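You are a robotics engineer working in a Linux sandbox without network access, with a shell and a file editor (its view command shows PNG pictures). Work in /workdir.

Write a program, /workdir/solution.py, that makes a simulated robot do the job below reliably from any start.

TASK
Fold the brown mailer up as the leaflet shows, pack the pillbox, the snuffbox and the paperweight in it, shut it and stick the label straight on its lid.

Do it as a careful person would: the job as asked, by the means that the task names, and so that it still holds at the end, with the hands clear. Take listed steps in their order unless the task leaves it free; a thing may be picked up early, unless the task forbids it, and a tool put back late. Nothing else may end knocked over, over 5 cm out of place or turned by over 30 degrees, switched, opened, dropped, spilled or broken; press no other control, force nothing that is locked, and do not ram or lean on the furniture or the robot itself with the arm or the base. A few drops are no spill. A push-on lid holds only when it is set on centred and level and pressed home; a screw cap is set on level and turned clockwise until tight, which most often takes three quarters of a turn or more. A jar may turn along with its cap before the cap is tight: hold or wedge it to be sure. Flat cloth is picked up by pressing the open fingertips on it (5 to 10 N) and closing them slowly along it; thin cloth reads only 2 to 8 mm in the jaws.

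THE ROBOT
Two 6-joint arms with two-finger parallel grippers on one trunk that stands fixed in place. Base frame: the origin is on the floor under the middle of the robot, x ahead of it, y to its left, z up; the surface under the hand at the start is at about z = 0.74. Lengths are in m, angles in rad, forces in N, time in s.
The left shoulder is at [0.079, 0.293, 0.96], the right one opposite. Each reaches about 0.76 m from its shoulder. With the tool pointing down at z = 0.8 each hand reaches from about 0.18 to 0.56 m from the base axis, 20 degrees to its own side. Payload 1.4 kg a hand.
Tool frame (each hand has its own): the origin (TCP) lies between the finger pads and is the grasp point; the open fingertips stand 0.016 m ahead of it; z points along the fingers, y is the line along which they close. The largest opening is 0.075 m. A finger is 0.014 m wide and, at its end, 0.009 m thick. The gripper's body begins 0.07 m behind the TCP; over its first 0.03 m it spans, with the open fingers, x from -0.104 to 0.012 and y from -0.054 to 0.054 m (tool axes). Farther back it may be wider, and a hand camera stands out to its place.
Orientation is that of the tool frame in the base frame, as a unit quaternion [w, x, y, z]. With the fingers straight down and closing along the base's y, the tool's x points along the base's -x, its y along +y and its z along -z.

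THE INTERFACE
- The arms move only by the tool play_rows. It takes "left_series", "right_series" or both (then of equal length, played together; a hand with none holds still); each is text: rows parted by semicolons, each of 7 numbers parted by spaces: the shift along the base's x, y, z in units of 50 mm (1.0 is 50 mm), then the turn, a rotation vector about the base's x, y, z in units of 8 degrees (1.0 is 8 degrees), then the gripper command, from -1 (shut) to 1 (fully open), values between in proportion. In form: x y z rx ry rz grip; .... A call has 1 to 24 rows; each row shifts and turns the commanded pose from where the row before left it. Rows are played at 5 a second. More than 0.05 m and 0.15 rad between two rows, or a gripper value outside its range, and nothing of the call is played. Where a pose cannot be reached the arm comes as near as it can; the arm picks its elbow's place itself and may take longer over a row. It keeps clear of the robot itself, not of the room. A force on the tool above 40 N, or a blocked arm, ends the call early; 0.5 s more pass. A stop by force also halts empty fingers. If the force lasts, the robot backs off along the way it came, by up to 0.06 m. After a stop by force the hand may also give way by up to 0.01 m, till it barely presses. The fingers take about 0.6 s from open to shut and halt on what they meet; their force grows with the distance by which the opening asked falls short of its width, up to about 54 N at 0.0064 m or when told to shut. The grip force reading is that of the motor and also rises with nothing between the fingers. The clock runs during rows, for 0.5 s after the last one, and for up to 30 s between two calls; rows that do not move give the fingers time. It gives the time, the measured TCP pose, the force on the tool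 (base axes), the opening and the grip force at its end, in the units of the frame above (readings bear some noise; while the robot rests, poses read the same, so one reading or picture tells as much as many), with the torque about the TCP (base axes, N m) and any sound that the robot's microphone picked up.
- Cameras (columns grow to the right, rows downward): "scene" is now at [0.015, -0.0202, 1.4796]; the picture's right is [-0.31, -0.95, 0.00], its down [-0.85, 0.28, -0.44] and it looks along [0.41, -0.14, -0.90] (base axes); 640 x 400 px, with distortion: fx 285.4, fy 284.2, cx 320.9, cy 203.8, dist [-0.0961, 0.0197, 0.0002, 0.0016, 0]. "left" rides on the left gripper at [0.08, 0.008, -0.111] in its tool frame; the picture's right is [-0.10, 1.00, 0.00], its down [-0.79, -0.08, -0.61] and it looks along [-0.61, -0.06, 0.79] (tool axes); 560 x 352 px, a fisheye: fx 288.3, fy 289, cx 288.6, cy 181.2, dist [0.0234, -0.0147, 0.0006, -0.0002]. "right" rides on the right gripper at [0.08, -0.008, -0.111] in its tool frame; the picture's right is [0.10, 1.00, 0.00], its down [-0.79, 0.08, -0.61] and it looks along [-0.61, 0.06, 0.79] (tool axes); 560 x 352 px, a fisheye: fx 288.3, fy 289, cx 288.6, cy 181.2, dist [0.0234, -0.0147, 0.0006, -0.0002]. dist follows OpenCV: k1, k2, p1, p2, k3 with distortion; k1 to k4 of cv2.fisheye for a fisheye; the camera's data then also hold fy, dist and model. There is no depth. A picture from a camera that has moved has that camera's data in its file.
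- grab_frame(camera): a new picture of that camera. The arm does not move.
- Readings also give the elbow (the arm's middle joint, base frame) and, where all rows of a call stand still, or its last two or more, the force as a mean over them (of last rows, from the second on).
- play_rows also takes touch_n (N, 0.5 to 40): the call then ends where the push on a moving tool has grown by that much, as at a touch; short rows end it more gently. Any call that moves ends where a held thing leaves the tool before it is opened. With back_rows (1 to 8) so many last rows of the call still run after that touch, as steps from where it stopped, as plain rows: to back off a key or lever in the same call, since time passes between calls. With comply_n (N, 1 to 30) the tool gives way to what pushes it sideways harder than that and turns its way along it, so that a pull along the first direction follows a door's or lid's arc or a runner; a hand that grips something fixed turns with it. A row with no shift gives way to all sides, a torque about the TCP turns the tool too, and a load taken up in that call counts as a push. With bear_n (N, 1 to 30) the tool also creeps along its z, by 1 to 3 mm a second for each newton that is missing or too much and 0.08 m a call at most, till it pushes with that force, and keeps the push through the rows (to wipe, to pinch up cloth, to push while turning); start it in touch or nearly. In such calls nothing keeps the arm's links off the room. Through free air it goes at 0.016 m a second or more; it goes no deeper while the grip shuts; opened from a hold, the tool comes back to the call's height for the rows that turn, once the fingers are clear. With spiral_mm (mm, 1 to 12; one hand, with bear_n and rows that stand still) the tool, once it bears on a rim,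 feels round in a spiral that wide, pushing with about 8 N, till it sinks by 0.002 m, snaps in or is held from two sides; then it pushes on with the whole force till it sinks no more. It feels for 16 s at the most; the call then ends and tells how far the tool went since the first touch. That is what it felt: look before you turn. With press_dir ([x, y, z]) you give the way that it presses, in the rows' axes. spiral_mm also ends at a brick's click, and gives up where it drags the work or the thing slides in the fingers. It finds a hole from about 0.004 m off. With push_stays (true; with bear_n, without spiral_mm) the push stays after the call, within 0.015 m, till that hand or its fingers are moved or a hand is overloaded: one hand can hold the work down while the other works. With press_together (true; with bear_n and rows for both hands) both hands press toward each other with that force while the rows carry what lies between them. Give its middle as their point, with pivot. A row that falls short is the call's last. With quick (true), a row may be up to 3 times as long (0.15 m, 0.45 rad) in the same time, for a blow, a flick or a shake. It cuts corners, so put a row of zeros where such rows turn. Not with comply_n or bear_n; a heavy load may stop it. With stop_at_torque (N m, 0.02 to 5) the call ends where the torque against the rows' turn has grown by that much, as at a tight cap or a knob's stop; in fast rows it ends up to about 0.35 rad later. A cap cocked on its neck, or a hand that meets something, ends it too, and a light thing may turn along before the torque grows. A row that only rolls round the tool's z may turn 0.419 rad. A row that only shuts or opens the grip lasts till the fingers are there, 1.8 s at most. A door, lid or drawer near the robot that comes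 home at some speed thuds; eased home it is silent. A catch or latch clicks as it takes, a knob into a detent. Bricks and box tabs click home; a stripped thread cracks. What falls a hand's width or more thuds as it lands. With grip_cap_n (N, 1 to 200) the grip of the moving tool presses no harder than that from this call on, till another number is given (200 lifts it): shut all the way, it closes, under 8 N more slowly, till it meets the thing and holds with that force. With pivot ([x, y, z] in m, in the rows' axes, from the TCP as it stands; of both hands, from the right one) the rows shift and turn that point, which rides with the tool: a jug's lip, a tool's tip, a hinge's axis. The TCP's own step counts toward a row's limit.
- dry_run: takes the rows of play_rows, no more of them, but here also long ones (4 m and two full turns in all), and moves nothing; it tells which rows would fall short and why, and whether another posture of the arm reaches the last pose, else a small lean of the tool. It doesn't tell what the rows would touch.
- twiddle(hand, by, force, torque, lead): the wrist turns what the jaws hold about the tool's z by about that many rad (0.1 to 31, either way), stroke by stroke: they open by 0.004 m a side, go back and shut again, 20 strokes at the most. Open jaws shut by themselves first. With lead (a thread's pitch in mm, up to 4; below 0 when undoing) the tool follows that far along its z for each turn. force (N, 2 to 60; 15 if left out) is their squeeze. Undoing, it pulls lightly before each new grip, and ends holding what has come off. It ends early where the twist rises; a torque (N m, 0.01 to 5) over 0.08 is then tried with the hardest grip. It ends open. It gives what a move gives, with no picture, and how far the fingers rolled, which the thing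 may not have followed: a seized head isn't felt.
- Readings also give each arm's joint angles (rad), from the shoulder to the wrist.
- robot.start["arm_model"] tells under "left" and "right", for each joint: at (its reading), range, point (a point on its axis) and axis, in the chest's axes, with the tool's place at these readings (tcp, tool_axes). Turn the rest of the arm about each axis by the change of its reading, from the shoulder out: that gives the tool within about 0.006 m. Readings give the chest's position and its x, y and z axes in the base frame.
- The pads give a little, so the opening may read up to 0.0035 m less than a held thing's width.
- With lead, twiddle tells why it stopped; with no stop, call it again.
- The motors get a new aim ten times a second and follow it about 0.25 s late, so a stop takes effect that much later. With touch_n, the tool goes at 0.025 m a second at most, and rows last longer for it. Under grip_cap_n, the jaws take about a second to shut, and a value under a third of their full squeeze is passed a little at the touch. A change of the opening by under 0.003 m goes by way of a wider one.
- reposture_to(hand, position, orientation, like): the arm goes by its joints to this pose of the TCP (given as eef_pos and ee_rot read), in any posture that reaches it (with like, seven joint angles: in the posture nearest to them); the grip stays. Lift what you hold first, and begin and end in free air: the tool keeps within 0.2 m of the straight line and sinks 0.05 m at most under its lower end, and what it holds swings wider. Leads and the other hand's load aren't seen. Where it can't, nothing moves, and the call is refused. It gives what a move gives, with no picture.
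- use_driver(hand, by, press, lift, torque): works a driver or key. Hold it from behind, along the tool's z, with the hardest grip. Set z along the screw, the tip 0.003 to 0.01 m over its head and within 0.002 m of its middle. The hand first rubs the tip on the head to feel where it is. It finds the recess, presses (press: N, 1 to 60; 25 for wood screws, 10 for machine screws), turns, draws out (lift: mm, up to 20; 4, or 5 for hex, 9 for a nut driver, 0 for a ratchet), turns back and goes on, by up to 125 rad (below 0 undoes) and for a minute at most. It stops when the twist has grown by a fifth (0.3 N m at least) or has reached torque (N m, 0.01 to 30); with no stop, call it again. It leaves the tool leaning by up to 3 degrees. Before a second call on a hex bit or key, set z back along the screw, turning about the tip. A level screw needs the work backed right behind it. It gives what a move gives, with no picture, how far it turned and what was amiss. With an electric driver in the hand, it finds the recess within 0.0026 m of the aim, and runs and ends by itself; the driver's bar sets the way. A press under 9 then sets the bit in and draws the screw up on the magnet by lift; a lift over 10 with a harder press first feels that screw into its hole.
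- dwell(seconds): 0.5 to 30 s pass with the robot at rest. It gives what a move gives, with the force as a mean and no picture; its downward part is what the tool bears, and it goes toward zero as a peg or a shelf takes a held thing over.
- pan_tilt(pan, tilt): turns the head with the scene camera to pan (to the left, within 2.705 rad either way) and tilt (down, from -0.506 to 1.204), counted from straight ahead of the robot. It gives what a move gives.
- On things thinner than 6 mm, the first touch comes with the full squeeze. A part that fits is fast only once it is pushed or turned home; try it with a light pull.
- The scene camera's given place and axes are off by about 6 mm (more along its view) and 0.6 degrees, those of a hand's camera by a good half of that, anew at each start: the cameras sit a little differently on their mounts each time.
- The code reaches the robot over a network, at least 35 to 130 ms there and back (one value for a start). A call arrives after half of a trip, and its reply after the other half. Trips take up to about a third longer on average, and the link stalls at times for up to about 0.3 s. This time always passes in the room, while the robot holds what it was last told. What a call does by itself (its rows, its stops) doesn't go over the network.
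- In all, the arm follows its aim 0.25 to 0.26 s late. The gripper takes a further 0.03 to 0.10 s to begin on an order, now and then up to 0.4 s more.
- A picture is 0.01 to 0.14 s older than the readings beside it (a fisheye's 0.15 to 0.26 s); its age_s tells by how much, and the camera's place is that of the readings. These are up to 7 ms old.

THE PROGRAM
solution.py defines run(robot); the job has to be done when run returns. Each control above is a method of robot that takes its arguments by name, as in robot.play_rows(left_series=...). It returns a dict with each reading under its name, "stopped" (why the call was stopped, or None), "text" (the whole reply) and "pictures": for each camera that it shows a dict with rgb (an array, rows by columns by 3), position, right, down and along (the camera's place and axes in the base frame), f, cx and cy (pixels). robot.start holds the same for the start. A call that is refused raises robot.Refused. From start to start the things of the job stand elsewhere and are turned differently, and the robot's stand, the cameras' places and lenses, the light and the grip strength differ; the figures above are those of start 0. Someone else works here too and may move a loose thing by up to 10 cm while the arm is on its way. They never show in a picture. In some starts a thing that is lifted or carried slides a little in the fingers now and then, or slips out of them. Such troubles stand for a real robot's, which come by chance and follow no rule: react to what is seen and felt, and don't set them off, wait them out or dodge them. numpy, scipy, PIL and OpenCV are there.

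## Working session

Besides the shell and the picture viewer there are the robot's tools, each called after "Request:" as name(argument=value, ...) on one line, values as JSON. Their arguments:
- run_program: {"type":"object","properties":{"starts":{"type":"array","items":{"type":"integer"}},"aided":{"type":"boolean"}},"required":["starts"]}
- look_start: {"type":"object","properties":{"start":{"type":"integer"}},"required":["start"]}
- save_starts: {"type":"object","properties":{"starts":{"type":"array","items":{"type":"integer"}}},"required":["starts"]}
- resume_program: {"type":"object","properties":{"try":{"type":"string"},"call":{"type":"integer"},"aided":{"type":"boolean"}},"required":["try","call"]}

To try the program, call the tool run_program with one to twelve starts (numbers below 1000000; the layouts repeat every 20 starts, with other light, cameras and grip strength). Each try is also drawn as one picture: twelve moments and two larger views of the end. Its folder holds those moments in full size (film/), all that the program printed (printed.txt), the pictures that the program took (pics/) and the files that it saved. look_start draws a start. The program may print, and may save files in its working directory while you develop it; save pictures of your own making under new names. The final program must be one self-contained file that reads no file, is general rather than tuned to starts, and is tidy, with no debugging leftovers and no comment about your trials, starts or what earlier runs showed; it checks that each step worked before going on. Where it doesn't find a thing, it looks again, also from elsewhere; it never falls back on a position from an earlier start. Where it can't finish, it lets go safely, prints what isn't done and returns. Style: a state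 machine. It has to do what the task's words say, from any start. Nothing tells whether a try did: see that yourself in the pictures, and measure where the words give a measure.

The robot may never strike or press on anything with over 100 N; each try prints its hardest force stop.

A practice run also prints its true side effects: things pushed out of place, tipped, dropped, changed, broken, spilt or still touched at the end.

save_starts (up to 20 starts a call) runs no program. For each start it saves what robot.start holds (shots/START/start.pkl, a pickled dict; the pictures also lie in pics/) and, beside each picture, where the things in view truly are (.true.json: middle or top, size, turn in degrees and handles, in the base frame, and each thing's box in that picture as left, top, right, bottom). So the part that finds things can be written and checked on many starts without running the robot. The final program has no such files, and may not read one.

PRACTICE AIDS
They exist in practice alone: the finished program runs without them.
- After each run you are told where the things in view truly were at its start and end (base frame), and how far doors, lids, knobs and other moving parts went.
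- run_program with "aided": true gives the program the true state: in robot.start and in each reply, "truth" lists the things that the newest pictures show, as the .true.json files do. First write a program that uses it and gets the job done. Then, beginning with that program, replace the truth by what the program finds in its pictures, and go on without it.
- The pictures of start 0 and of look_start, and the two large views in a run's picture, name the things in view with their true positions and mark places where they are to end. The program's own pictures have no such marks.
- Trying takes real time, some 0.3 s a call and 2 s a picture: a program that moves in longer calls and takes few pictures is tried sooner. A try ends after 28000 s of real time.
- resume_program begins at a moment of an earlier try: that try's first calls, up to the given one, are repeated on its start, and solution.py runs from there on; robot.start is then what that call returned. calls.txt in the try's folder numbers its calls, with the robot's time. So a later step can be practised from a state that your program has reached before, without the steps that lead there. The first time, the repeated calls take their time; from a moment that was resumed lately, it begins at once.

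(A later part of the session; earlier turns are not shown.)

```bash
cd /workdir; cat src/a_base.py src/b_rig.py
```

```text
"""Fold a roll-end mailer, pack three things in it, shut it and label it."""
import re
from collections import namedtuple

import cv2
import numpy as np
from scipy.ndimage import gaussian_filter, map_coordinates
from scipy.optimize import least_squares
from scipy.spatial.transform import Rotation

TABLE_Z = 0.74
MM = 0.001
HANDS = ('left', 'right')
SIDE = {'left': 1, 'right': -1}
OTHER = {'left': 'right', 'right': 'left'}
EX, EY, EZ = np.eye(3)


class Failure(Exception):
    """A step that could not be done."""


# ---------------------------------------------------------------- geometry

def unit(v):
    v = np.asarray(v, float)
    return v / np.linalg.norm(v, axis=-1, keepdims=True)


def turn(vector):
    """Rotation matrix of a rotation vector."""
    return cv2.Rodrigues(np.asarray(vector, float))[0]


def turn_vector(matrix):
    return Rotation.from_matrix(matrix).as_rotvec()


def about(axis, degrees):
    return turn(np.asarray(axis, float) * np.radians(degrees))


def sind(degrees):
    return np.sin(np.radians(degrees))


def cosd(degrees):
    return np.cos(np.radians(degrees))


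def wrap(degrees, period=360.0):
    return (degrees + period / 2) % period - period / 2


class Pose:
    """A rigid placement: position p and axes R (columns)."""

    def __init__(self, p=(0, 0, 0), R=np.eye(3)):
        self.p = np.array(p, float)
        self.R = np.array(R, float)

    @classmethod
    def level(cls, x, y, yaw, z=TABLE_Z):
        return cls((x, y, z), about(EZ, yaw))

    @property
    def yaw(self):
        return float(np.degrees(np.arctan2(self.R[1, 0], self.R[0, 0])))

    def __mul__(self, other):
        return Pose(self.p + self.R @ other.p, self.R @ other.R)

    def inverse(self):
        return Pose(-self.R.T @ self.p, self.R.T)

    def apply(self, points):
        return np.asarray(points, float) @ self.R.T + self.p

    def local(self, points):
        return (np.asarray(points, float) - self.p) @ self.R

    def nudged(self, step):
        """Shifted by step[:3] and turned by step[3:], both in the outer axes."""
        return Pose(self.p + step[:3], turn(step[3:6]) @ self.R)

    def shifted(self, shift):
        return Pose(self.p + shift, self.R)

    def step_to(self, other):
        return np.r_[other.p - self.p, turn_vector(other.R @ self.R.T)]


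DOWN = np.diag([-1.0, 1.0, -1.0])


def attitude(yaw=0.0, lean=0.0, towards=0.0):
    """Tool axes: fingers down, turned by yaw, then the hand leaned over towards a bearing."""
    return about((-sind(towards), cosd(towards), 0), lean) @ about(EZ, yaw) @ DOWN


# -------------------------------------------------------------------- arms

JOINTS = [0, 1, 3, 4, 5, 6]
TIP = Pose((0, 0, 0.016))
OPENING = 0.075
LINK_MASS = np.array([1.3, 1.0, 0.5, 0.4, 0.7])
JOINT_FLEX = np.array([0, 0.0005, 0, 0.009, 0.004, 0])
JOINT_PLAY = np.array([0, 0, 0, 0.0011, 0.002, 0.0008])
ERROR_SPREAD = np.r_[[0.015] * 3, [0.015] * 3, 0.02, 0.015, 0.015, 0.07, 0.035, 0.035, [0.001] * 3, [0.005] * 3]


class Arm:
    """One arm's kinematics, as read and as it really is. All poses are those of the fingertips."""

    def __init__(self, hand, start):
        model, chest = start['arm_model'][hand], np.array(start['chest position'])
        self.hand = hand
        self.home = np.array(model['at'])[JOINTS]
        self.limits = np.array(model['range'])[JOINTS]
        self.points = np.array(model['point'])[JOINTS] + chest
        self.axes = unit(np.array(model['axis'])[JOINTS])
        axes = Rotation.from_matrix(np.array(model['tool_axes']).T).as_matrix()
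        self.home_tip = Pose(np.array(model['tcp']) + chest, axes) * TIP
        self.given_mount = self.home_tip.inverse() * picture_pose(start['pictures'][hand])
        self.mount = self.given_mount
        self.errors = np.zeros(len(ERROR_SPREAD))
        self.sightings = []

    def chain(self, q):
        """Tip pose, joint points and joint axes of the ideal arm."""
        R, t = np.eye(3), np.zeros(3)
        points, axes = np.empty((6, 3)), np.empty((6, 3))
        for j in range(6):
            points[j], axes[j] = R @ self.points[j] + t, R @ self.axes[j]
            R = R @ turn(self.axes[j] * (q[j] - self.home[j]))
            t = points[j] - R @ self.points[j]
        return Pose(t, R) * self.home_tip, points, axes

    def read_pose(self, q):
        return self.chain(q)[0]

    def sag(self, q):
        """How far the joints give under the arm's own weight."""
        tip, points, axes = self.chain(q)
        centres = np.vstack([(points[1:-1] + points[2:]) / 2, tip.apply((-0.04, 0, -0.126))])
        torque = np.zeros(6)
        for j in range(1, 6):
            lever = LINK_MASS[j - 1:] @ (centres[j - 1:] - points[j])
            torque[j] = 9.81 * (axes[j, 1] * lever[0] - axes[j, 0] * lever[1])
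        return JOINT_FLEX * torque + JOINT_PLAY * np.tanh(torque / 0.05)

    def true_pose(self, q, errors=None, sag=None):
        e = self.errors if errors is None else errors
        tilt = turn(e[3:6])
        base = Pose(e[:3] + self.points[0] - tilt @ self.points[0], tilt)
        sag = self.sag(q) if sag is None else sag
        return base * self.read_pose(q + e[6:12] + sag) * Pose(e[12:15], turn(e[15:18]))

    def solve(self, goal, q, true=True, margin=0.02):
        """Joint readings that put the tip at the goal, and what is left over (m)."""
        q = np.array(q, float)
        weight = np.array([1, 1, 1, 0.15, 0.15, 0.15])
        for _ in range(40):
            tip, points, axes = self.chain(q)
            miss = (self.true_pose(q) if true else tip).step_to(goal) * weight
            if np.linalg.norm(miss) < 2e-5:
                break
            J = np.vstack([np.cross(axes, tip.p - points).T, 0.15 * axes.T])
            step = np.linalg.solve(J.T @ J + 1e-5 * np.eye(6), J.T @ miss)
            step *= min(1.0, 0.4 / np.abs(step).max())
            q = np.clip(q + step, self.limits[:, 0] + margin, self.limits[:, 1] - margin)
        return q, float(np.linalg.norm(miss))

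    def calibrate(self):
        """Fit the arm's errors to all camera poses that were measured so far."""
        sags = [self.sag(q) for q, _, _ in self.sightings]

        def residuals(errors):
            parts = [errors / ERROR_SPREAD]
            for (q, camera, weight), sag in zip(self.sightings, sags):
                parts.append(weight @ camera.step_to(self.true_pose(q, errors, sag) * self.mount))
            return np.concatenate(parts)

        fit = least_squares(residuals, self.errors, x_scale=ERROR_SPREAD, max_nfev=8)
        self.errors = fit.x
        return np.sqrt(np.mean(fit.fun[len(ERROR_SPREAD):].reshape(-1, 6) ** 2, axis=1))


# ----------------------------------------------------------------- cameras

def picture_pose(picture):
    axes = np.array([picture['right'], picture['down'], picture['along']]).T
    return Pose(picture['position'], Rotation.from_matrix(axes).as_matrix())


class View:
    """A picture with its lens and the pose of its camera."""

    def __init__(self, picture, pose, name):
        self.rgb = np.asarray(picture['rgb'])
        self.height, self.width = self.rgb.shape[:2]
        self.focal = np.array([picture['f'], picture.get('fy', picture['f'])], float)
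        self.centre = np.array([picture['cx'], picture['cy']], float) - 0.5
        self.dist = np.array(picture.get('dist', np.zeros(5)), float)
        self.fisheye = picture.get('model') == 'fisheye'
        self.pose, self.name = pose, name
        self.hidden = np.zeros((self.height, self.width), bool)
        smooth = gaussian_filter(self.rgb.astype(np.float32), (0.5, 0.5, 0))
        self.light = smooth.sum(axis=2) + 12
        self.warmth = smooth[..., 0] - smooth[..., 1]
        self.red = self.warmth / self.light
        self.yellow = (smooth[..., 1] - smooth[..., 2]) / self.light
        self.card = (self.red > 0.025) & (self.red < 0.17) & (self.yellow > 0.03) & (self.yellow < 0.2)
        self.table = (self.red < -0.05) & (self.yellow < 0.13)

    def project(self, points, pose=None):
        X = (pose or self.pose).local(points)
        d = self.dist
        if self.fisheye:
            r = np.hypot(X[..., 0], X[..., 1]) + 1e-12
            angle = np.arctan2(r, X[..., 2])
            a2 = angle * angle
            xy = X[..., :2] * (angle * (1 + a2 * (d[0] + a2 * (d[1] + a2 * (d[2] + a2 * d[3])))) / r)[..., None]
        else:
            z = np.maximum(X[..., 2], 1e-3)
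            a, b = X[..., 0] / z, X[..., 1] / z
            r2 = np.minimum(a * a + b * b, 4)
            k = 1 + r2 * (d[0] + r2 * (d[1] + r2 * d[4]))
            xy = np.stack([a * k + 2 * d[2] * a * b + d[3] * (r2 + 2 * a * a),
                           b * k + d[2] * (r2 + 2 * b * b) + 2 * d[3] * a * b], axis=-1)
        return xy * self.focal + self.centre

    def rays(self, pixels):
        K = np.array([[self.focal[0], 0, self.centre[0]], [0, self.focal[1], self.centre[1]], [0, 0, 1]])
        undistort = cv2.fisheye.undistortPoints if self.fisheye else cv2.undistortPoints
        xy = undistort(np.asarray(pixels, float).reshape(-1, 1, 2), K, self.dist).reshape(-1, 2)
        return unit(np.c_[xy, np.ones(len(xy))]) @ self.pose.R.T

    def on_level(self, pixels, z):
        """Where the rays of these pixels meet the level plane at height z."""
        rays = self.rays(pixels)
        return self.pose.p + rays * ((z - self.pose.p[2]) / rays[:, 2])[:, None]

    def sample(self, image, pixels, outside=0.0):
        return map_coordinates(np.asarray(image, np.float32), [pixels[..., 1], pixels[..., 0]], order=1, cval=outside)

    def normals(self, points, tangents, pose=None):
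        """Pixels of edge points, and the unit normals of their edges in the picture."""
        pixels = self.project(points, pose)
        along = self.project(points + 1e-4 * tangents, pose) - pixels
        along /= np.linalg.norm(along, axis=1, keepdims=True) + 1e-12
        return pixels, np.c_[along[:, 1], -along[:, 0]]


def finger_outline():
    """Points and tangents of the open fingers' outline as a hand's own camera sees it."""
    corner, knee = np.array([5.1, 3.5, 0]), np.array([7.1, 5.6, -21])
    edges = [(corner, knee, np.linspace(0.2, 0.9, 12)),
             (corner * (1, 0, 1), corner, np.linspace(0.35, 0.65, 4)),
             (np.array([-29.4, 0, -34]), np.array([-8, 0, -4]), np.linspace(0, 1, 12))]
    points = np.vstack([a + t[:, None] * (b - a) for a, b, t in edges]) * MM + (0, OPENING / 2, 0)
    tangents = np.vstack([np.tile(unit(b - a), (len(t), 1)) for a, b, t in edges])
    return np.vstack([points, points * (1, -1, 1)]), np.vstack([tangents, tangents * (-1, 1, -1)])


def fit_mount(views, given):
    """The camera's real place on its hand, from where the dark open fingers show in its pictures."""
    view = views[0]
    contrast = np.mean([v.rgb.mean(axis=2) + 2.0 * np.ptp(v.rgb, axis=2) for v in views], axis=0)
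    contrast = gaussian_filter(contrast, 0.6)
    points, tangents = finger_outline()
    _, normals = view.normals(points, tangents, given)

    def score(step):
        pixels = view.project(points, given.nudged(step))
        rise = view.sample(contrast, pixels + 2 * normals) - view.sample(contrast, pixels - 2 * normals)
        return np.clip(rise, -30, 30).sum()

    step = max((np.r_[given.R @ (a, b, c) * MM, 0, 0, 0] for a in np.arange(-9, 9.1, 1)
                for b in np.arange(-9, 9.1, 1.5) for c in np.arange(-15, 15.1, 3)), key=score)
    spread = np.r_[[0.004] * 3, [0.005] * 3]
    for reach in (4, 3, 2):
        pixels, normals = view.normals(points, tangents, given.nudged(step))
        offsets = np.arange(-reach - 1, reach + 1.01, 0.25)
        profile = view.sample(contrast, pixels[:, None] + offsets[:, None] * normals[:, None])
        rise = profile[:, 8:] - profile[:, :-8]
        found = pixels + normals * offsets[rise.argmax(axis=1) + 4][:, None]
        weight = (rise.max(axis=1) > 8) / 0.7
        step = least_squares(
            lambda s: np.r_[((view.project(points, given.nudged(s)) - found) * normals).sum(axis=1) * weight, s / spread],
            step, loss='soft_l1', x_scale=spread).x
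    return given.nudged(step)


# ------------------------------------------------------------------ motion

ROW_TIME = 0.2
ROWS_PER_CALL = 24
JOINT_STIFFNESS = np.array([80, 80, 80, 10, 14, 10.0])
JOINT_DRAG = np.array([0.004, 0.005, 0.004, 0.005, 0.005, 0.004])
MOST_LEAD = 0.22
NO_PUSH = np.zeros(6)

Leg = namedtuple('Leg', 'pose gap push', defaults=(None, None))
Row = namedtuple('Row', 'joints gap push')


class Rig:
    """Moves the two hands through true poses and takes pictures with true camera poses.

    The joints are soft, so a wanted push is turned into a command that lies beyond the wanted place.
    """

    def __init__(self, robot):
        self.robot = robot
        self.reply = robot.start
        self.arms = {hand: Arm(hand, robot.start) for hand in HANDS}
        self.row = {hand: Row(self.arms[hand].home, OPENING, NO_PUSH) for hand in HANDS}
        self.command = {hand: self.arms[hand].home for hand in HANDS}
        self.heading = {hand: np.zeros(6) for hand in HANDS}
        self.scene_error = Pose()
        self.clicks = 0

    def joints(self, hand):
        arm = self.arms[hand]
        w, x, y, z = self.reply[hand + '_ee_rot']
        tip = Pose(self.reply[hand + '_eef_pos'], Rotation.from_quat([x, y, z, w]).as_matrix()) * TIP
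        return arm.solve(tip, np.array(self.reply[hand + '_joint angles'])[JOINTS], true=False, margin=-0.1)[0]

    def tip(self, hand):
        """Where the fingertips are."""
        return self.arms[hand].true_pose(self.joints(hand))

    def aimed(self, hand):
        """Where the fingertips are meant to be."""
        return self.arms[hand].true_pose(self.row[hand].joints)

    def opening(self, hand):
        return self.reply[hand + '_finger_gap']

    def line(self, hand, legs, speed=0.08, spin=35.0, after=None, least=1):
        """Rows along straight legs, each a Pose or a Leg."""
        arm, last, rows = self.arms[hand], after or self.row[hand], []
        here = arm.true_pose(last.joints)
        for leg in legs:
            goal, gap, push = leg if isinstance(leg, Leg) else Leg(leg)
            goal = goal or here
            gap = last.gap if gap is None else gap
            push = last.push if push is None else np.asarray(push, float)
            step, q = here.step_to(goal), last.joints
            seconds = max(np.linalg.norm(step[:3]) / speed, np.degrees(np.linalg.norm(step[3:])) / spin,
                          np.linalg.norm(push[:3] - last.push[:3]) / 20)
            count = max(least, int(np.ceil(seconds / ROW_TIME - 1e-6)))
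            for share in np.arange(1, count + 1) / count:
                q, miss = arm.solve(here.nudged(step * share), q)
                if miss > 0.002:
                    raise Failure(f'the {hand} hand cannot reach {goal.p.round(3)}')
                rows.append(Row(q, last.gap + (gap - last.gap) * share, last.push + (push - last.push) * share))
            here, last = goal, rows[-1]
        return rows

    def together(self, legs, speed=0.08):
        """Rows for {hand: legs} in which the hands end each leg at the same time."""
        rows = {hand: [self.row[hand]] for hand in legs}
        for pair in zip(*legs.values()):
            count = max(len(self.line(hand, [leg], speed, after=rows[hand][-1])) for hand, leg in zip(legs, pair))
            for hand, leg in zip(legs, pair):
                rows[hand] += self.line(hand, [leg], speed, after=rows[hand][-1], least=count)
        return {hand: rows[hand][1:] for hand in legs}

    def swing(self, hand, goal, gap=None, after=None):
        """Rows that take the hand to the goal by turning all joints evenly."""
        arm, before = self.arms[hand], after or self.row[hand]
        first = before.joints
        last, miss = arm.solve(goal, first)
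        if miss > 0.002:
            last, miss = arm.solve(goal, arm.home)
        if miss > 0.002:
            raise Failure(f'the {hand} hand cannot reach {goal.p.round(3)}')
        poses = [arm.read_pose(first + (last - first) * t) for t in np.linspace(0, 1, 9)]
        steps = np.array([a.step_to(b) for a, b in zip(poses, poses[1:])]) * 8
        count = int(max(np.linalg.norm(steps[:, :3], axis=1).max() / 0.035,
                        np.linalg.norm(steps[:, 3:], axis=1).max() / 0.12)) + 1
        gap = before.gap if gap is None else gap
        return [Row(first + (last - first) * k / count, gap, NO_PUSH) for k in range(1, count + 1)]

    def steps(self, hand, rows):
        """The joint commands for the rows, and the steps of the tool pose and gripper commands that give them."""
        arm, commands, steps = self.arms[hand], [], []
        for row in rows:
            tip, points, axes = arm.chain(row.joints)
            self.heading[hand] = np.clip(self.heading[hand] + (row.joints - self.row[hand].joints) / 0.003, -1, 1)
            lead = np.c_[np.cross(axes, tip.p - points), axes] @ row.push / JOINT_STIFFNESS
            command = row.joints + lead / max(1.0, np.abs(lead).max() / MOST_LEAD) + self.heading[hand] * JOINT_DRAG
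            here, there = (arm.read_pose(q) * TIP.inverse() for q in (self.command[hand], command))
            steps.append(np.r_[here.step_to(there), np.clip(2 * row.gap / OPENING - 1, -1, 1)])
            commands.append(command)
            self.row[hand], self.command[hand] = row, command
        return commands, steps

    def play(self, rows, carrying=False, **options):
        """Play {hand: rows} together. Tells whether all of them were played.

        The robot stops when something leaves a hand; unless that hand was carrying it, the rows go on.
        """
        length = max(len(r) for r in rows.values())
        rows = {hand: r + [r[-1]] * (length - len(r)) for hand, r in rows.items()}
        commands, steps = zip(*(self.steps(hand, r) for hand, r in rows.items()))
        steps = np.array(steps)
        size = np.maximum(np.linalg.norm(steps[..., :3], axis=2) / 0.048, np.linalg.norm(steps[..., 3:6], axis=2) / 0.145)
        parts = size.max(axis=0).astype(int) + 1
        steps[..., :6] /= parts[:, None] * np.repeat([0.05, np.radians(8)], 3)
        steps, source = np.repeat(steps, parts, axis=1), np.repeat(np.arange(length), parts)
        for first in range(0, steps.shape[1], ROWS_PER_CALL):
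            series = {hand + '_series': '; '.join(' '.join(f'{n:.5f}' for n in step) for step in part)
                      for hand, part in zip(rows, steps[:, first:first + ROWS_PER_CALL])}
            self.reply = self.robot.play_rows(**series, **options)
            self.clicks += 'click' in self.reply['text']
            short = re.search(r'out of reach.*?row (\d+)', self.reply['text'])
            if self.reply['stopped']:
                left = re.search(r'row (\d+).*left the tool', self.reply['stopped'])
                idle = {hand: [self.row[hand]] for hand in HANDS if self.row[hand].push.any()}
                for hand in HANDS:
                    self.settle(hand)
                if left and not carrying:
                    last = source[first + int(left.group(1)) - 1]
                    return self.play(idle | {hand: r[min(last + 1, length - 1):] for hand, r in rows.items()}, length - last < 2, **options)
                return False
            if short:
                last = source[first + int(short.group(1)) - 1]
                for hand, command in zip(rows, commands):
                    self.row[hand], self.command[hand] = rows[hand][last], command[last]
                return False
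        return True

    def settle(self, hand):
        """After a stop, command the pose that the hand has, so that the command is known again."""
        q = self.command[hand] = self.joints(hand)
        self.row[hand] = Row(q, self.row[hand].gap, NO_PUSH)
        try:
            self.reply = self.robot.reposture_to(hand=hand, position=self.reply[hand + '_eef_pos'], orientation=self.reply[hand + '_ee_rot'],
                                                 like=self.reply[hand + '_joint angles'])
        except self.robot.Refused as e:
            print('refused',e)

    def move(self, hand, legs, speed=0.08, spin=35.0, **options):
        return self.play({hand: self.line(hand, legs, speed, spin)}, **options)

    def grip(self, hand, gap, **options):
        return self.play({hand: [self.row[hand]._replace(gap=gap)]}, **options)

    def look(self, camera):
        picture = self.robot.grab_frame(camera=camera)['pictures'][camera]
        given = picture_pose(picture)
        if camera == 'scene':
            return View(picture, given * self.scene_error, camera)
        arm = self.arms[camera]
        q = arm.solve(given * arm.given_mount.inverse(), self.joints(camera), true=False, margin=-0.1)[0]
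        view = View(picture, arm.true_pose(q) * arm.mount, camera)
        view.joints = q
        return view
```

```bash
cd /workdir; cat src/c0_model.py src/c_blank.py src/d_calib.py src/e_moves.py
```

```text
# -------------------------------------------------------------- the mailer

# The mailer's frame lies under the middle of its floor: u towards the lid, v to the left, z up.
CARD = 2.8
WALL_U, LID_U, TUCK_U = 51.5, 106.1, 206.1
EAR_V, WING_V, OUTER_V, TOP_V, INNER_V, TIP_V = 94.9, 87.0, 98.4, 153.3, 160.1, 213.9

Panel = namedtuple('Panel', 'parent hinge axis outline')


def make_panels():
    """Each panel as it lies in the flat blank (mm); a positive angle folds it up."""
    def mirrored(half):
        return half + [(u, -v) for u, v in half[::-1]]

    panels = {
        'floor': (None, (0, 0), EX, mirrored([(WALL_U, OUTER_V), (-WALL_U, OUTER_V)])),
        'front': ('floor', (-WALL_U, 0), EY, mirrored([(-WALL_U, EAR_V), (-106.7, EAR_V)])),
        'back': ('floor', (WALL_U, 0), -EY, mirrored([(LID_U, EAR_V), (WALL_U, EAR_V)])),
        'lid': ('back', (LID_U, 0), -EY, mirrored([(TUCK_U, WING_V), (LID_U, WING_V)])),
        'tuck': ('lid', (TUCK_U, 0), -EY, mirrored([(256.2, 61), (250, 77), (235, 82.9), (TUCK_U, 82.9)]))}
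    ear = [(104.5, EAR_V), (103.6, 118.7), (88.6, 142.9), (55, 142.9), (55, EAR_V)]
    sided = {
        'front ear': ('front', EAR_V, [(-u, v) for u, v in ear[::-1]]),
        'back ear': ('back', EAR_V, ear),
        'wing': ('lid', WING_V, [(200, WING_V), (184.5, 133.6), (152.3, 133.6), (132.4, 121.2), (116, 105), (108.5, WING_V)]),
        'outer': ('floor', OUTER_V, [(52.9, OUTER_V), (52.9, TOP_V), (-52.9, TOP_V), (-52.9, OUTER_V)]),
        'top': ('outer', TOP_V, [(49, TOP_V), (49, INNER_V), (-49, INNER_V), (-49, TOP_V)]),
        'inner': ('top', INNER_V, [(48.9, INNER_V), (46.3, TIP_V), (-46.3, TIP_V), (-48.9, INNER_V)])}
    for hand, side in SIDE.items():
        for name, (parent, hinge, outline) in sided.items():
            parent = f'{hand} {parent}' if parent in sided else parent
            panels[f'{hand} {name}'] = (parent, (0, side * hinge), side * EX, [(u, side * v) for u, v in outline[::side]])
    return {name: Panel(parent, np.r_[hinge, CARD / 2] * MM, axis, np.c_[outline, [CARD / 2] * len(outline)] * MM)
            for name, (parent, hinge, axis, outline) in panels.items()}


PANELS = make_panels()


def panel_poses(box, angles):
    """For each panel, the placement that takes it from the flat blank to where it is."""
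    poses = {None: box}
    for name, panel in PANELS.items():
        R = about(panel.axis, angles.get(name, 0.0))
        poses[name] = poses[panel.parent] * Pose(panel.hinge - R @ panel.hinge, R)
    del poses[None]
    return poses


# ---------------------------------------------------------- the flat blank


BLANK_EDGES = [[(256.2, 0), (256.2, 61)], [(235, 82.9), (211, 82.9)],
               [(198.9, 91), (184.5, 133.6), (152.3, 133.6), (132.4, 121.2)],
               [(104.5, 99), (103.6, 118.7), (88.6, 142.9), (58, 142.9)],
               [(48.9, 158), (46.3, 213.9), (13, 213.9)], [(-13, 213.9), (-46.3, 213.9), (-48.9, 158)],
               [(-58, 142.9), (-88.6, 142.9), (-103.6, 118.7), (-104.5, 99)], [(-106.7, 93), (-106.7, 13)]]
BLANK_HALF = [(256, 68), (242, 83), (207, 85), (199, 88), (184, 134), (152, 134), (108, 96), (104, 119), (89, 143),
              (53, 143), (49, 154), (46, 214), (-46, 214), (-49, 154), (-53, 143), (-89, 143), (-104, 119), (-107, 95)]
BLANK_SHAPE = np.array(BLANK_HALF + [(u, -v) for u, v in BLANK_HALF[::-1]]) * MM


def blank_outline():
    """Points along the blank's cut edges, with their outward directions."""
    points, outward = [], []
    for chain in BLANK_EDGES:
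        chain = np.array(chain, float)
        for a, b in zip(chain, chain[1:]):
            count, along = int(np.linalg.norm(b - a) / 4), unit(b - a)
            for t in (np.arange(count) + 0.5) / count:
                u, v = a + t * (b - a)
                points += [(u, v, 0), (u, -v, 0)]
                outward += [(along[1], -along[0], 0), (along[1], along[0], 0)]
    return np.array(points) * MM, np.array(outward)


def search_blank(view, around, reach, yaws):
    """The level pose near `around` at which the blank's shape fits the picture best, and how well."""
    cell, half = 0.003, 0.29
    size = int(2 * half / cell)
    ticks = np.arange(-reach - half, reach + half, cell)
    grid = np.stack([*np.meshgrid(around.p[0] + ticks, around.p[1] + ticks), np.full((len(ticks),) * 2, TABLE_Z)], -1)
    evidence = view.sample(view.card * 1.0 - view.table, view.project(grid))
    best = (-np.inf, None)
    for yaw in yaws:
        shape = np.zeros((size, size), np.uint8)
        corners = (BLANK_SHAPE @ about(EZ, yaw)[:2, :2].T + half) / cell
        cv2.fillPoly(shape, [np.round(corners * 8).astype(np.int32)], 1, shift=3)
        rim = cv2.dilate(shape, np.ones((17, 17), np.uint8))
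        scores = cv2.matchTemplate(evidence, 2.0 * shape.astype(np.float32) - rim, cv2.TM_CCORR) / rim.sum()
        _, score, _, (column, row) = cv2.minMaxLoc(scores)
        if score > best[0]:
            best = score, Pose.level(around.p[0] - reach + column * cell, around.p[1] - reach + row * cell, yaw)
    return best[1], best[0]


def card_edges(view, pixels, normals, reach):
    """Along each normal, the offset at which card gives way to table, and whether it does."""
    offsets = np.arange(-reach - 4, reach + 4.1, 0.5)
    spots = pixels[:, None] + offsets[:, None] * normals[:, None]
    warmth, red = view.sample(view.warmth, spots, np.nan), view.sample(view.red, spots, np.nan)
    fits = (red[:, :-12] > 0.025) & (red[:, :-12] < 0.17) & (red[:, 12:] < -0.05)
    strength = np.where(fits, warmth[:, 4:-8] - warmth[:, 8:-4] - 0.3 * np.abs(offsets[6:-6]), -np.inf)
    first = np.nan_to_num(strength, nan=-np.inf).argmax(axis=1)
    window = np.take_along_axis(warmth, first[:, None] + np.arange(13), axis=1)
    share = (window - window[:, -1:]) / np.maximum(window[:, :1] - window[:, -1:], 1)
    found = offsets[first] + 0.5 * (share.sum(axis=1) - 0.5)
    return found, fits.any(axis=1) & np.isfinite(found)


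def camera_from_blank(view, blank, camera, reaches=(12, 8, 5, 3, 3), spread=(0.02, 0.06)):
    """The camera's pose by the flat blank's outline, with the weight matrix of that measure."""
    points, outward = blank_outline()
    points, outward = blank.apply(points), outward @ blank.R.T
    facing = ((camera.p - points) * outward).sum(axis=1) > 0
    points[:, 2] += np.where(facing, 0.5 * MM, 2.1 * MM)
    step, spread = np.zeros(6), np.repeat(spread, 3)
    for reach in reaches:
        pose = camera.nudged(step)
        pixels, normals = view.normals(points, np.cross(outward, EZ), pose)
        normals *= np.sign(((view.project(points + MM * outward, pose) - pixels) * normals).sum(axis=1))[:, None]
        offsets, seen = card_edges(view, pixels, normals, reach)
        if seen.sum() < 70:
            return None, None
        found = (pixels + offsets[:, None] * normals)[seen]

        def residuals(s):
            misses = ((view.project(points[seen], camera.nudged(s)) - found) * normals[seen]).sum(axis=1)
            return np.r_[misses, s / spread * 0.5]

        fit = least_squares(residuals, step, loss='cauchy', f_scale=reach / 6, x_scale=spread)
        step = fit.x
    if np.median(np.abs(fit.fun[:-6])) > 0.4:
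        return None, None
    doubt = np.linalg.inv(fit.jac.T @ fit.jac / 0.25) + np.diag([0.0005] * 3 + [0.001] * 3) ** 2
    return camera.nudged(step), np.linalg.cholesky(np.linalg.inv(doubt)).T


# ------------------------------------------------------------- calibration

PARK = {'left': Pose((0.24, 0.40, 0.97), DOWN), 'right': Pose((0.24, -0.40, 0.97), DOWN)}
CALIBRATION_VIEWS = [(0, 0, 0, 0.30), (45, 25, -90, 0.27), (90, 0, 0, 0.29), (70, 30, 180, 0.25),
                     (0, 30, -90, 0.25), (-60, 30, -120, 0.26), (-70, 10, -90, 0.28), (20, 15, 150, 0.27)]


def looking_at(hand, target, yaw, lean, towards, distance):
    """The tip pose that has the target in its camera's view; angles are given for the right hand."""
    R = attitude(-SIDE[hand] * yaw, lean, -SIDE[hand] * towards)
    return Pose(target - R @ (np.array([-0.42, 0, 0.907]) * distance + (0.08, 0, -0.127)), R)


def calibrate_hand(rig, hand, blank):
    arm, views = rig.arms[hand], []
    target = blank.apply((0.05, 0.04 * SIDE[hand], 0))
    target[0] = max(target[0], 0.35)
    for spec in CALIBRATION_VIEWS:
        pose = looking_at(hand, target, *spec)
        pose.p[0] = max(pose.p[0], 0.28)
        rig.play({hand: rig.swing(hand, pose, OPENING)})
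        rig.grip(hand, OPENING)
        view = rig.look(hand)
        views.append(view)
        seen, _ = search_blank(view, blank, 0.045, blank.yaw + np.arange(-8, 9, 2))
        camera, weight = camera_from_blank(view, blank, blank * seen.inverse() * view.pose)
        if camera is not None:
            print(hand,spec,view.pose.step_to(camera)*1000)
            arm.sightings.append((view.joints, camera, weight))
            arm.calibrate()
    arm.mount = fit_mount(views, arm.given_mount)
    print(arm.given_mount.step_to(arm.mount)*1000, arm.calibrate(), arm.errors*1000)


# ------------------------------------------------------------ basic moves

class Side:
    """The mailer's frame as one hand sees it, in mm: u towards the lid, w out to that hand's side, z up.

    An attitude is (yaw, lean along u, lean along w), in degrees; yaw 90 has the hand's camera outwards.
    A fourth angle, if given, pitches the hand so placed towards the lid.
    """

    def __init__(self, box, hand):
        self.box, self.hand, self.sign = box, hand, SIDE[hand]

    def pose(self, point, att):
        yaw, ahead, out, pitch = (*att, 0)[:4]
        axes = attitude(-self.sign * yaw, np.hypot(ahead, out), np.degrees(np.arctan2(self.sign * out, ahead)))
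        return self.box * Pose(np.multiply(point, (MM, self.sign * MM, MM)), about(EY, pitch) @ axes)

    def vector(self, parts):
        return self.box.R @ np.multiply(parts, (1, self.sign, 1))

    def wrench(self, push, lever=(0, 0, 0)):
        """Force and torque at the tip point for a push that acts `lever` away from it."""
        return np.r_[self.vector(push), np.cross(self.vector(lever) * MM, self.vector(push))]

    def leg(self, point, att, push=(0, 0, 0), gap=None):
        return Leg(self.pose(point, att), None if gap is None else gap * MM, self.wrench(push))

    def reach(self, att, direction):
        """How far the shut, rounded fingertips stand out from the tip point in this direction."""
        x, y, z = self.pose((0, 0, 0), att).R.T @ self.vector(direction)
        return 2 * abs(x) + 4.5 * abs(y) + 3 * (1 - z)

    def local(self, point):
        return self.box.local(point) * (1, self.sign, 1) / MM


def tilted(yaw, lean):
    """The attitude of a hand that leans towards its camera, so that its two fingertips stay level."""
    return yaw, -lean * cosd(yaw), lean * sind(yaw)


def hold_down(rig, side, point, att, force=24.0, gap=0, height=70):
    """Press on the card with the fingertips."""
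    point = np.array(point, float)
    rows = rig.swing(side.hand, side.pose(point + height * EZ, att), gap * MM)
    rows += rig.line(side.hand, [side.leg(point + 12 * EZ, att)], after=rows[-1])
    rows += rig.line(side.hand, [side.leg(point, att), side.leg(point, att, -force * EZ)], 0.04, after=rows[-1])
    return rig.play({side.hand: rows})


def let_up(rig, hand, shift):
    """Rows that take the push off and draw the hand back."""
    return rig.line(hand, [Leg(None, push=NO_PUSH), rig.aimed(hand).shifted(shift)], 0.12)


def stroke(rig, hand, legs, speed=0.06, spin=35.0):
    """Move one hand through legs while the other, if it holds the card down, takes up its sideways push."""
    rows = {hand: rig.line(hand, legs, speed, spin)}
    holder = rig.row[OTHER[hand]]
    if holder.push[2] < -5:
        lever = rig.aimed(hand).p - rig.aimed(OTHER[hand]).p
        rows[OTHER[hand]] = [holder._replace(push=np.r_[-0.25 * row.push[:2], holder.push[2:5], -0.4 * np.cross(lever, row.push[:3])[2]])
                             for row in rows[hand]]
    return rig.play(rows)


def slide(rig, box, goal, u, w):
    """Clamp the flat card by two opposite edges between the hands and slide it to the goal."""
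    att, step, legs = (8, 0, 8), box.step_to(goal), {}
    count = 1 + int(abs(step[5]) / 0.15)
    for hand in HANDS:
        way = [Side(box.nudged(step * k / count), hand) for k in range(count + 1)]
        first, last = way[0], way[-1]
        clamps = [side.leg((u, w + 5, -1), att, (0, -5, -1.5)) for side in way]
        rubs = [np.r_[1.5 * unit(b.pose.p - a.pose.p + 1e-9), 0, 0, 0] for a, b in zip(clamps, clamps[1:])]
        legs[hand] = [first.leg((u, w + 15, 10), att), first.leg((u, w + 13, -1), att, -1.5 * EZ), clamps[0]]
        legs[hand] += [clamp._replace(push=clamp.push + rub) for clamp, rub in zip(clamps, rubs[:1] + rubs)]
        legs[hand] += [clamps[-1], last.leg((u, w + 8, 0), att), last.leg((u, w + 18, 4), att), last.leg((u, w + 20, 60), att)]
    rig.play({hand: rig.swing(hand, Side(box, hand).pose((u, w + 15, 70), att), 0) for hand in HANDS})
    return rig.play(rig.together(legs, 0.05))


def shove(rig, box, goal):
    """Push the card away from the robot by the foot of its raised back wall."""
    att, first, last = (90, -38, 10), Side(box, 'right'), Side(goal, 'right')
    foot = np.array([WALL_U - first.reach(att, EX), 0, 14])
    rows = rig.swing('right', first.pose(foot + (-50, 20, 70), att), 0)
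    rows += rig.line('right', [first.pose(foot - 12 * EX, att)], after=rows[-1])
    rows += rig.line('right', [first.pose(foot, att), last.pose(foot, att)], 0.04, after=rows[-1])
    rows += rig.line('right', [last.pose(foot + (-50, 20, 70), att)], after=rows[-1])
    return rig.play({'right': rows})
```

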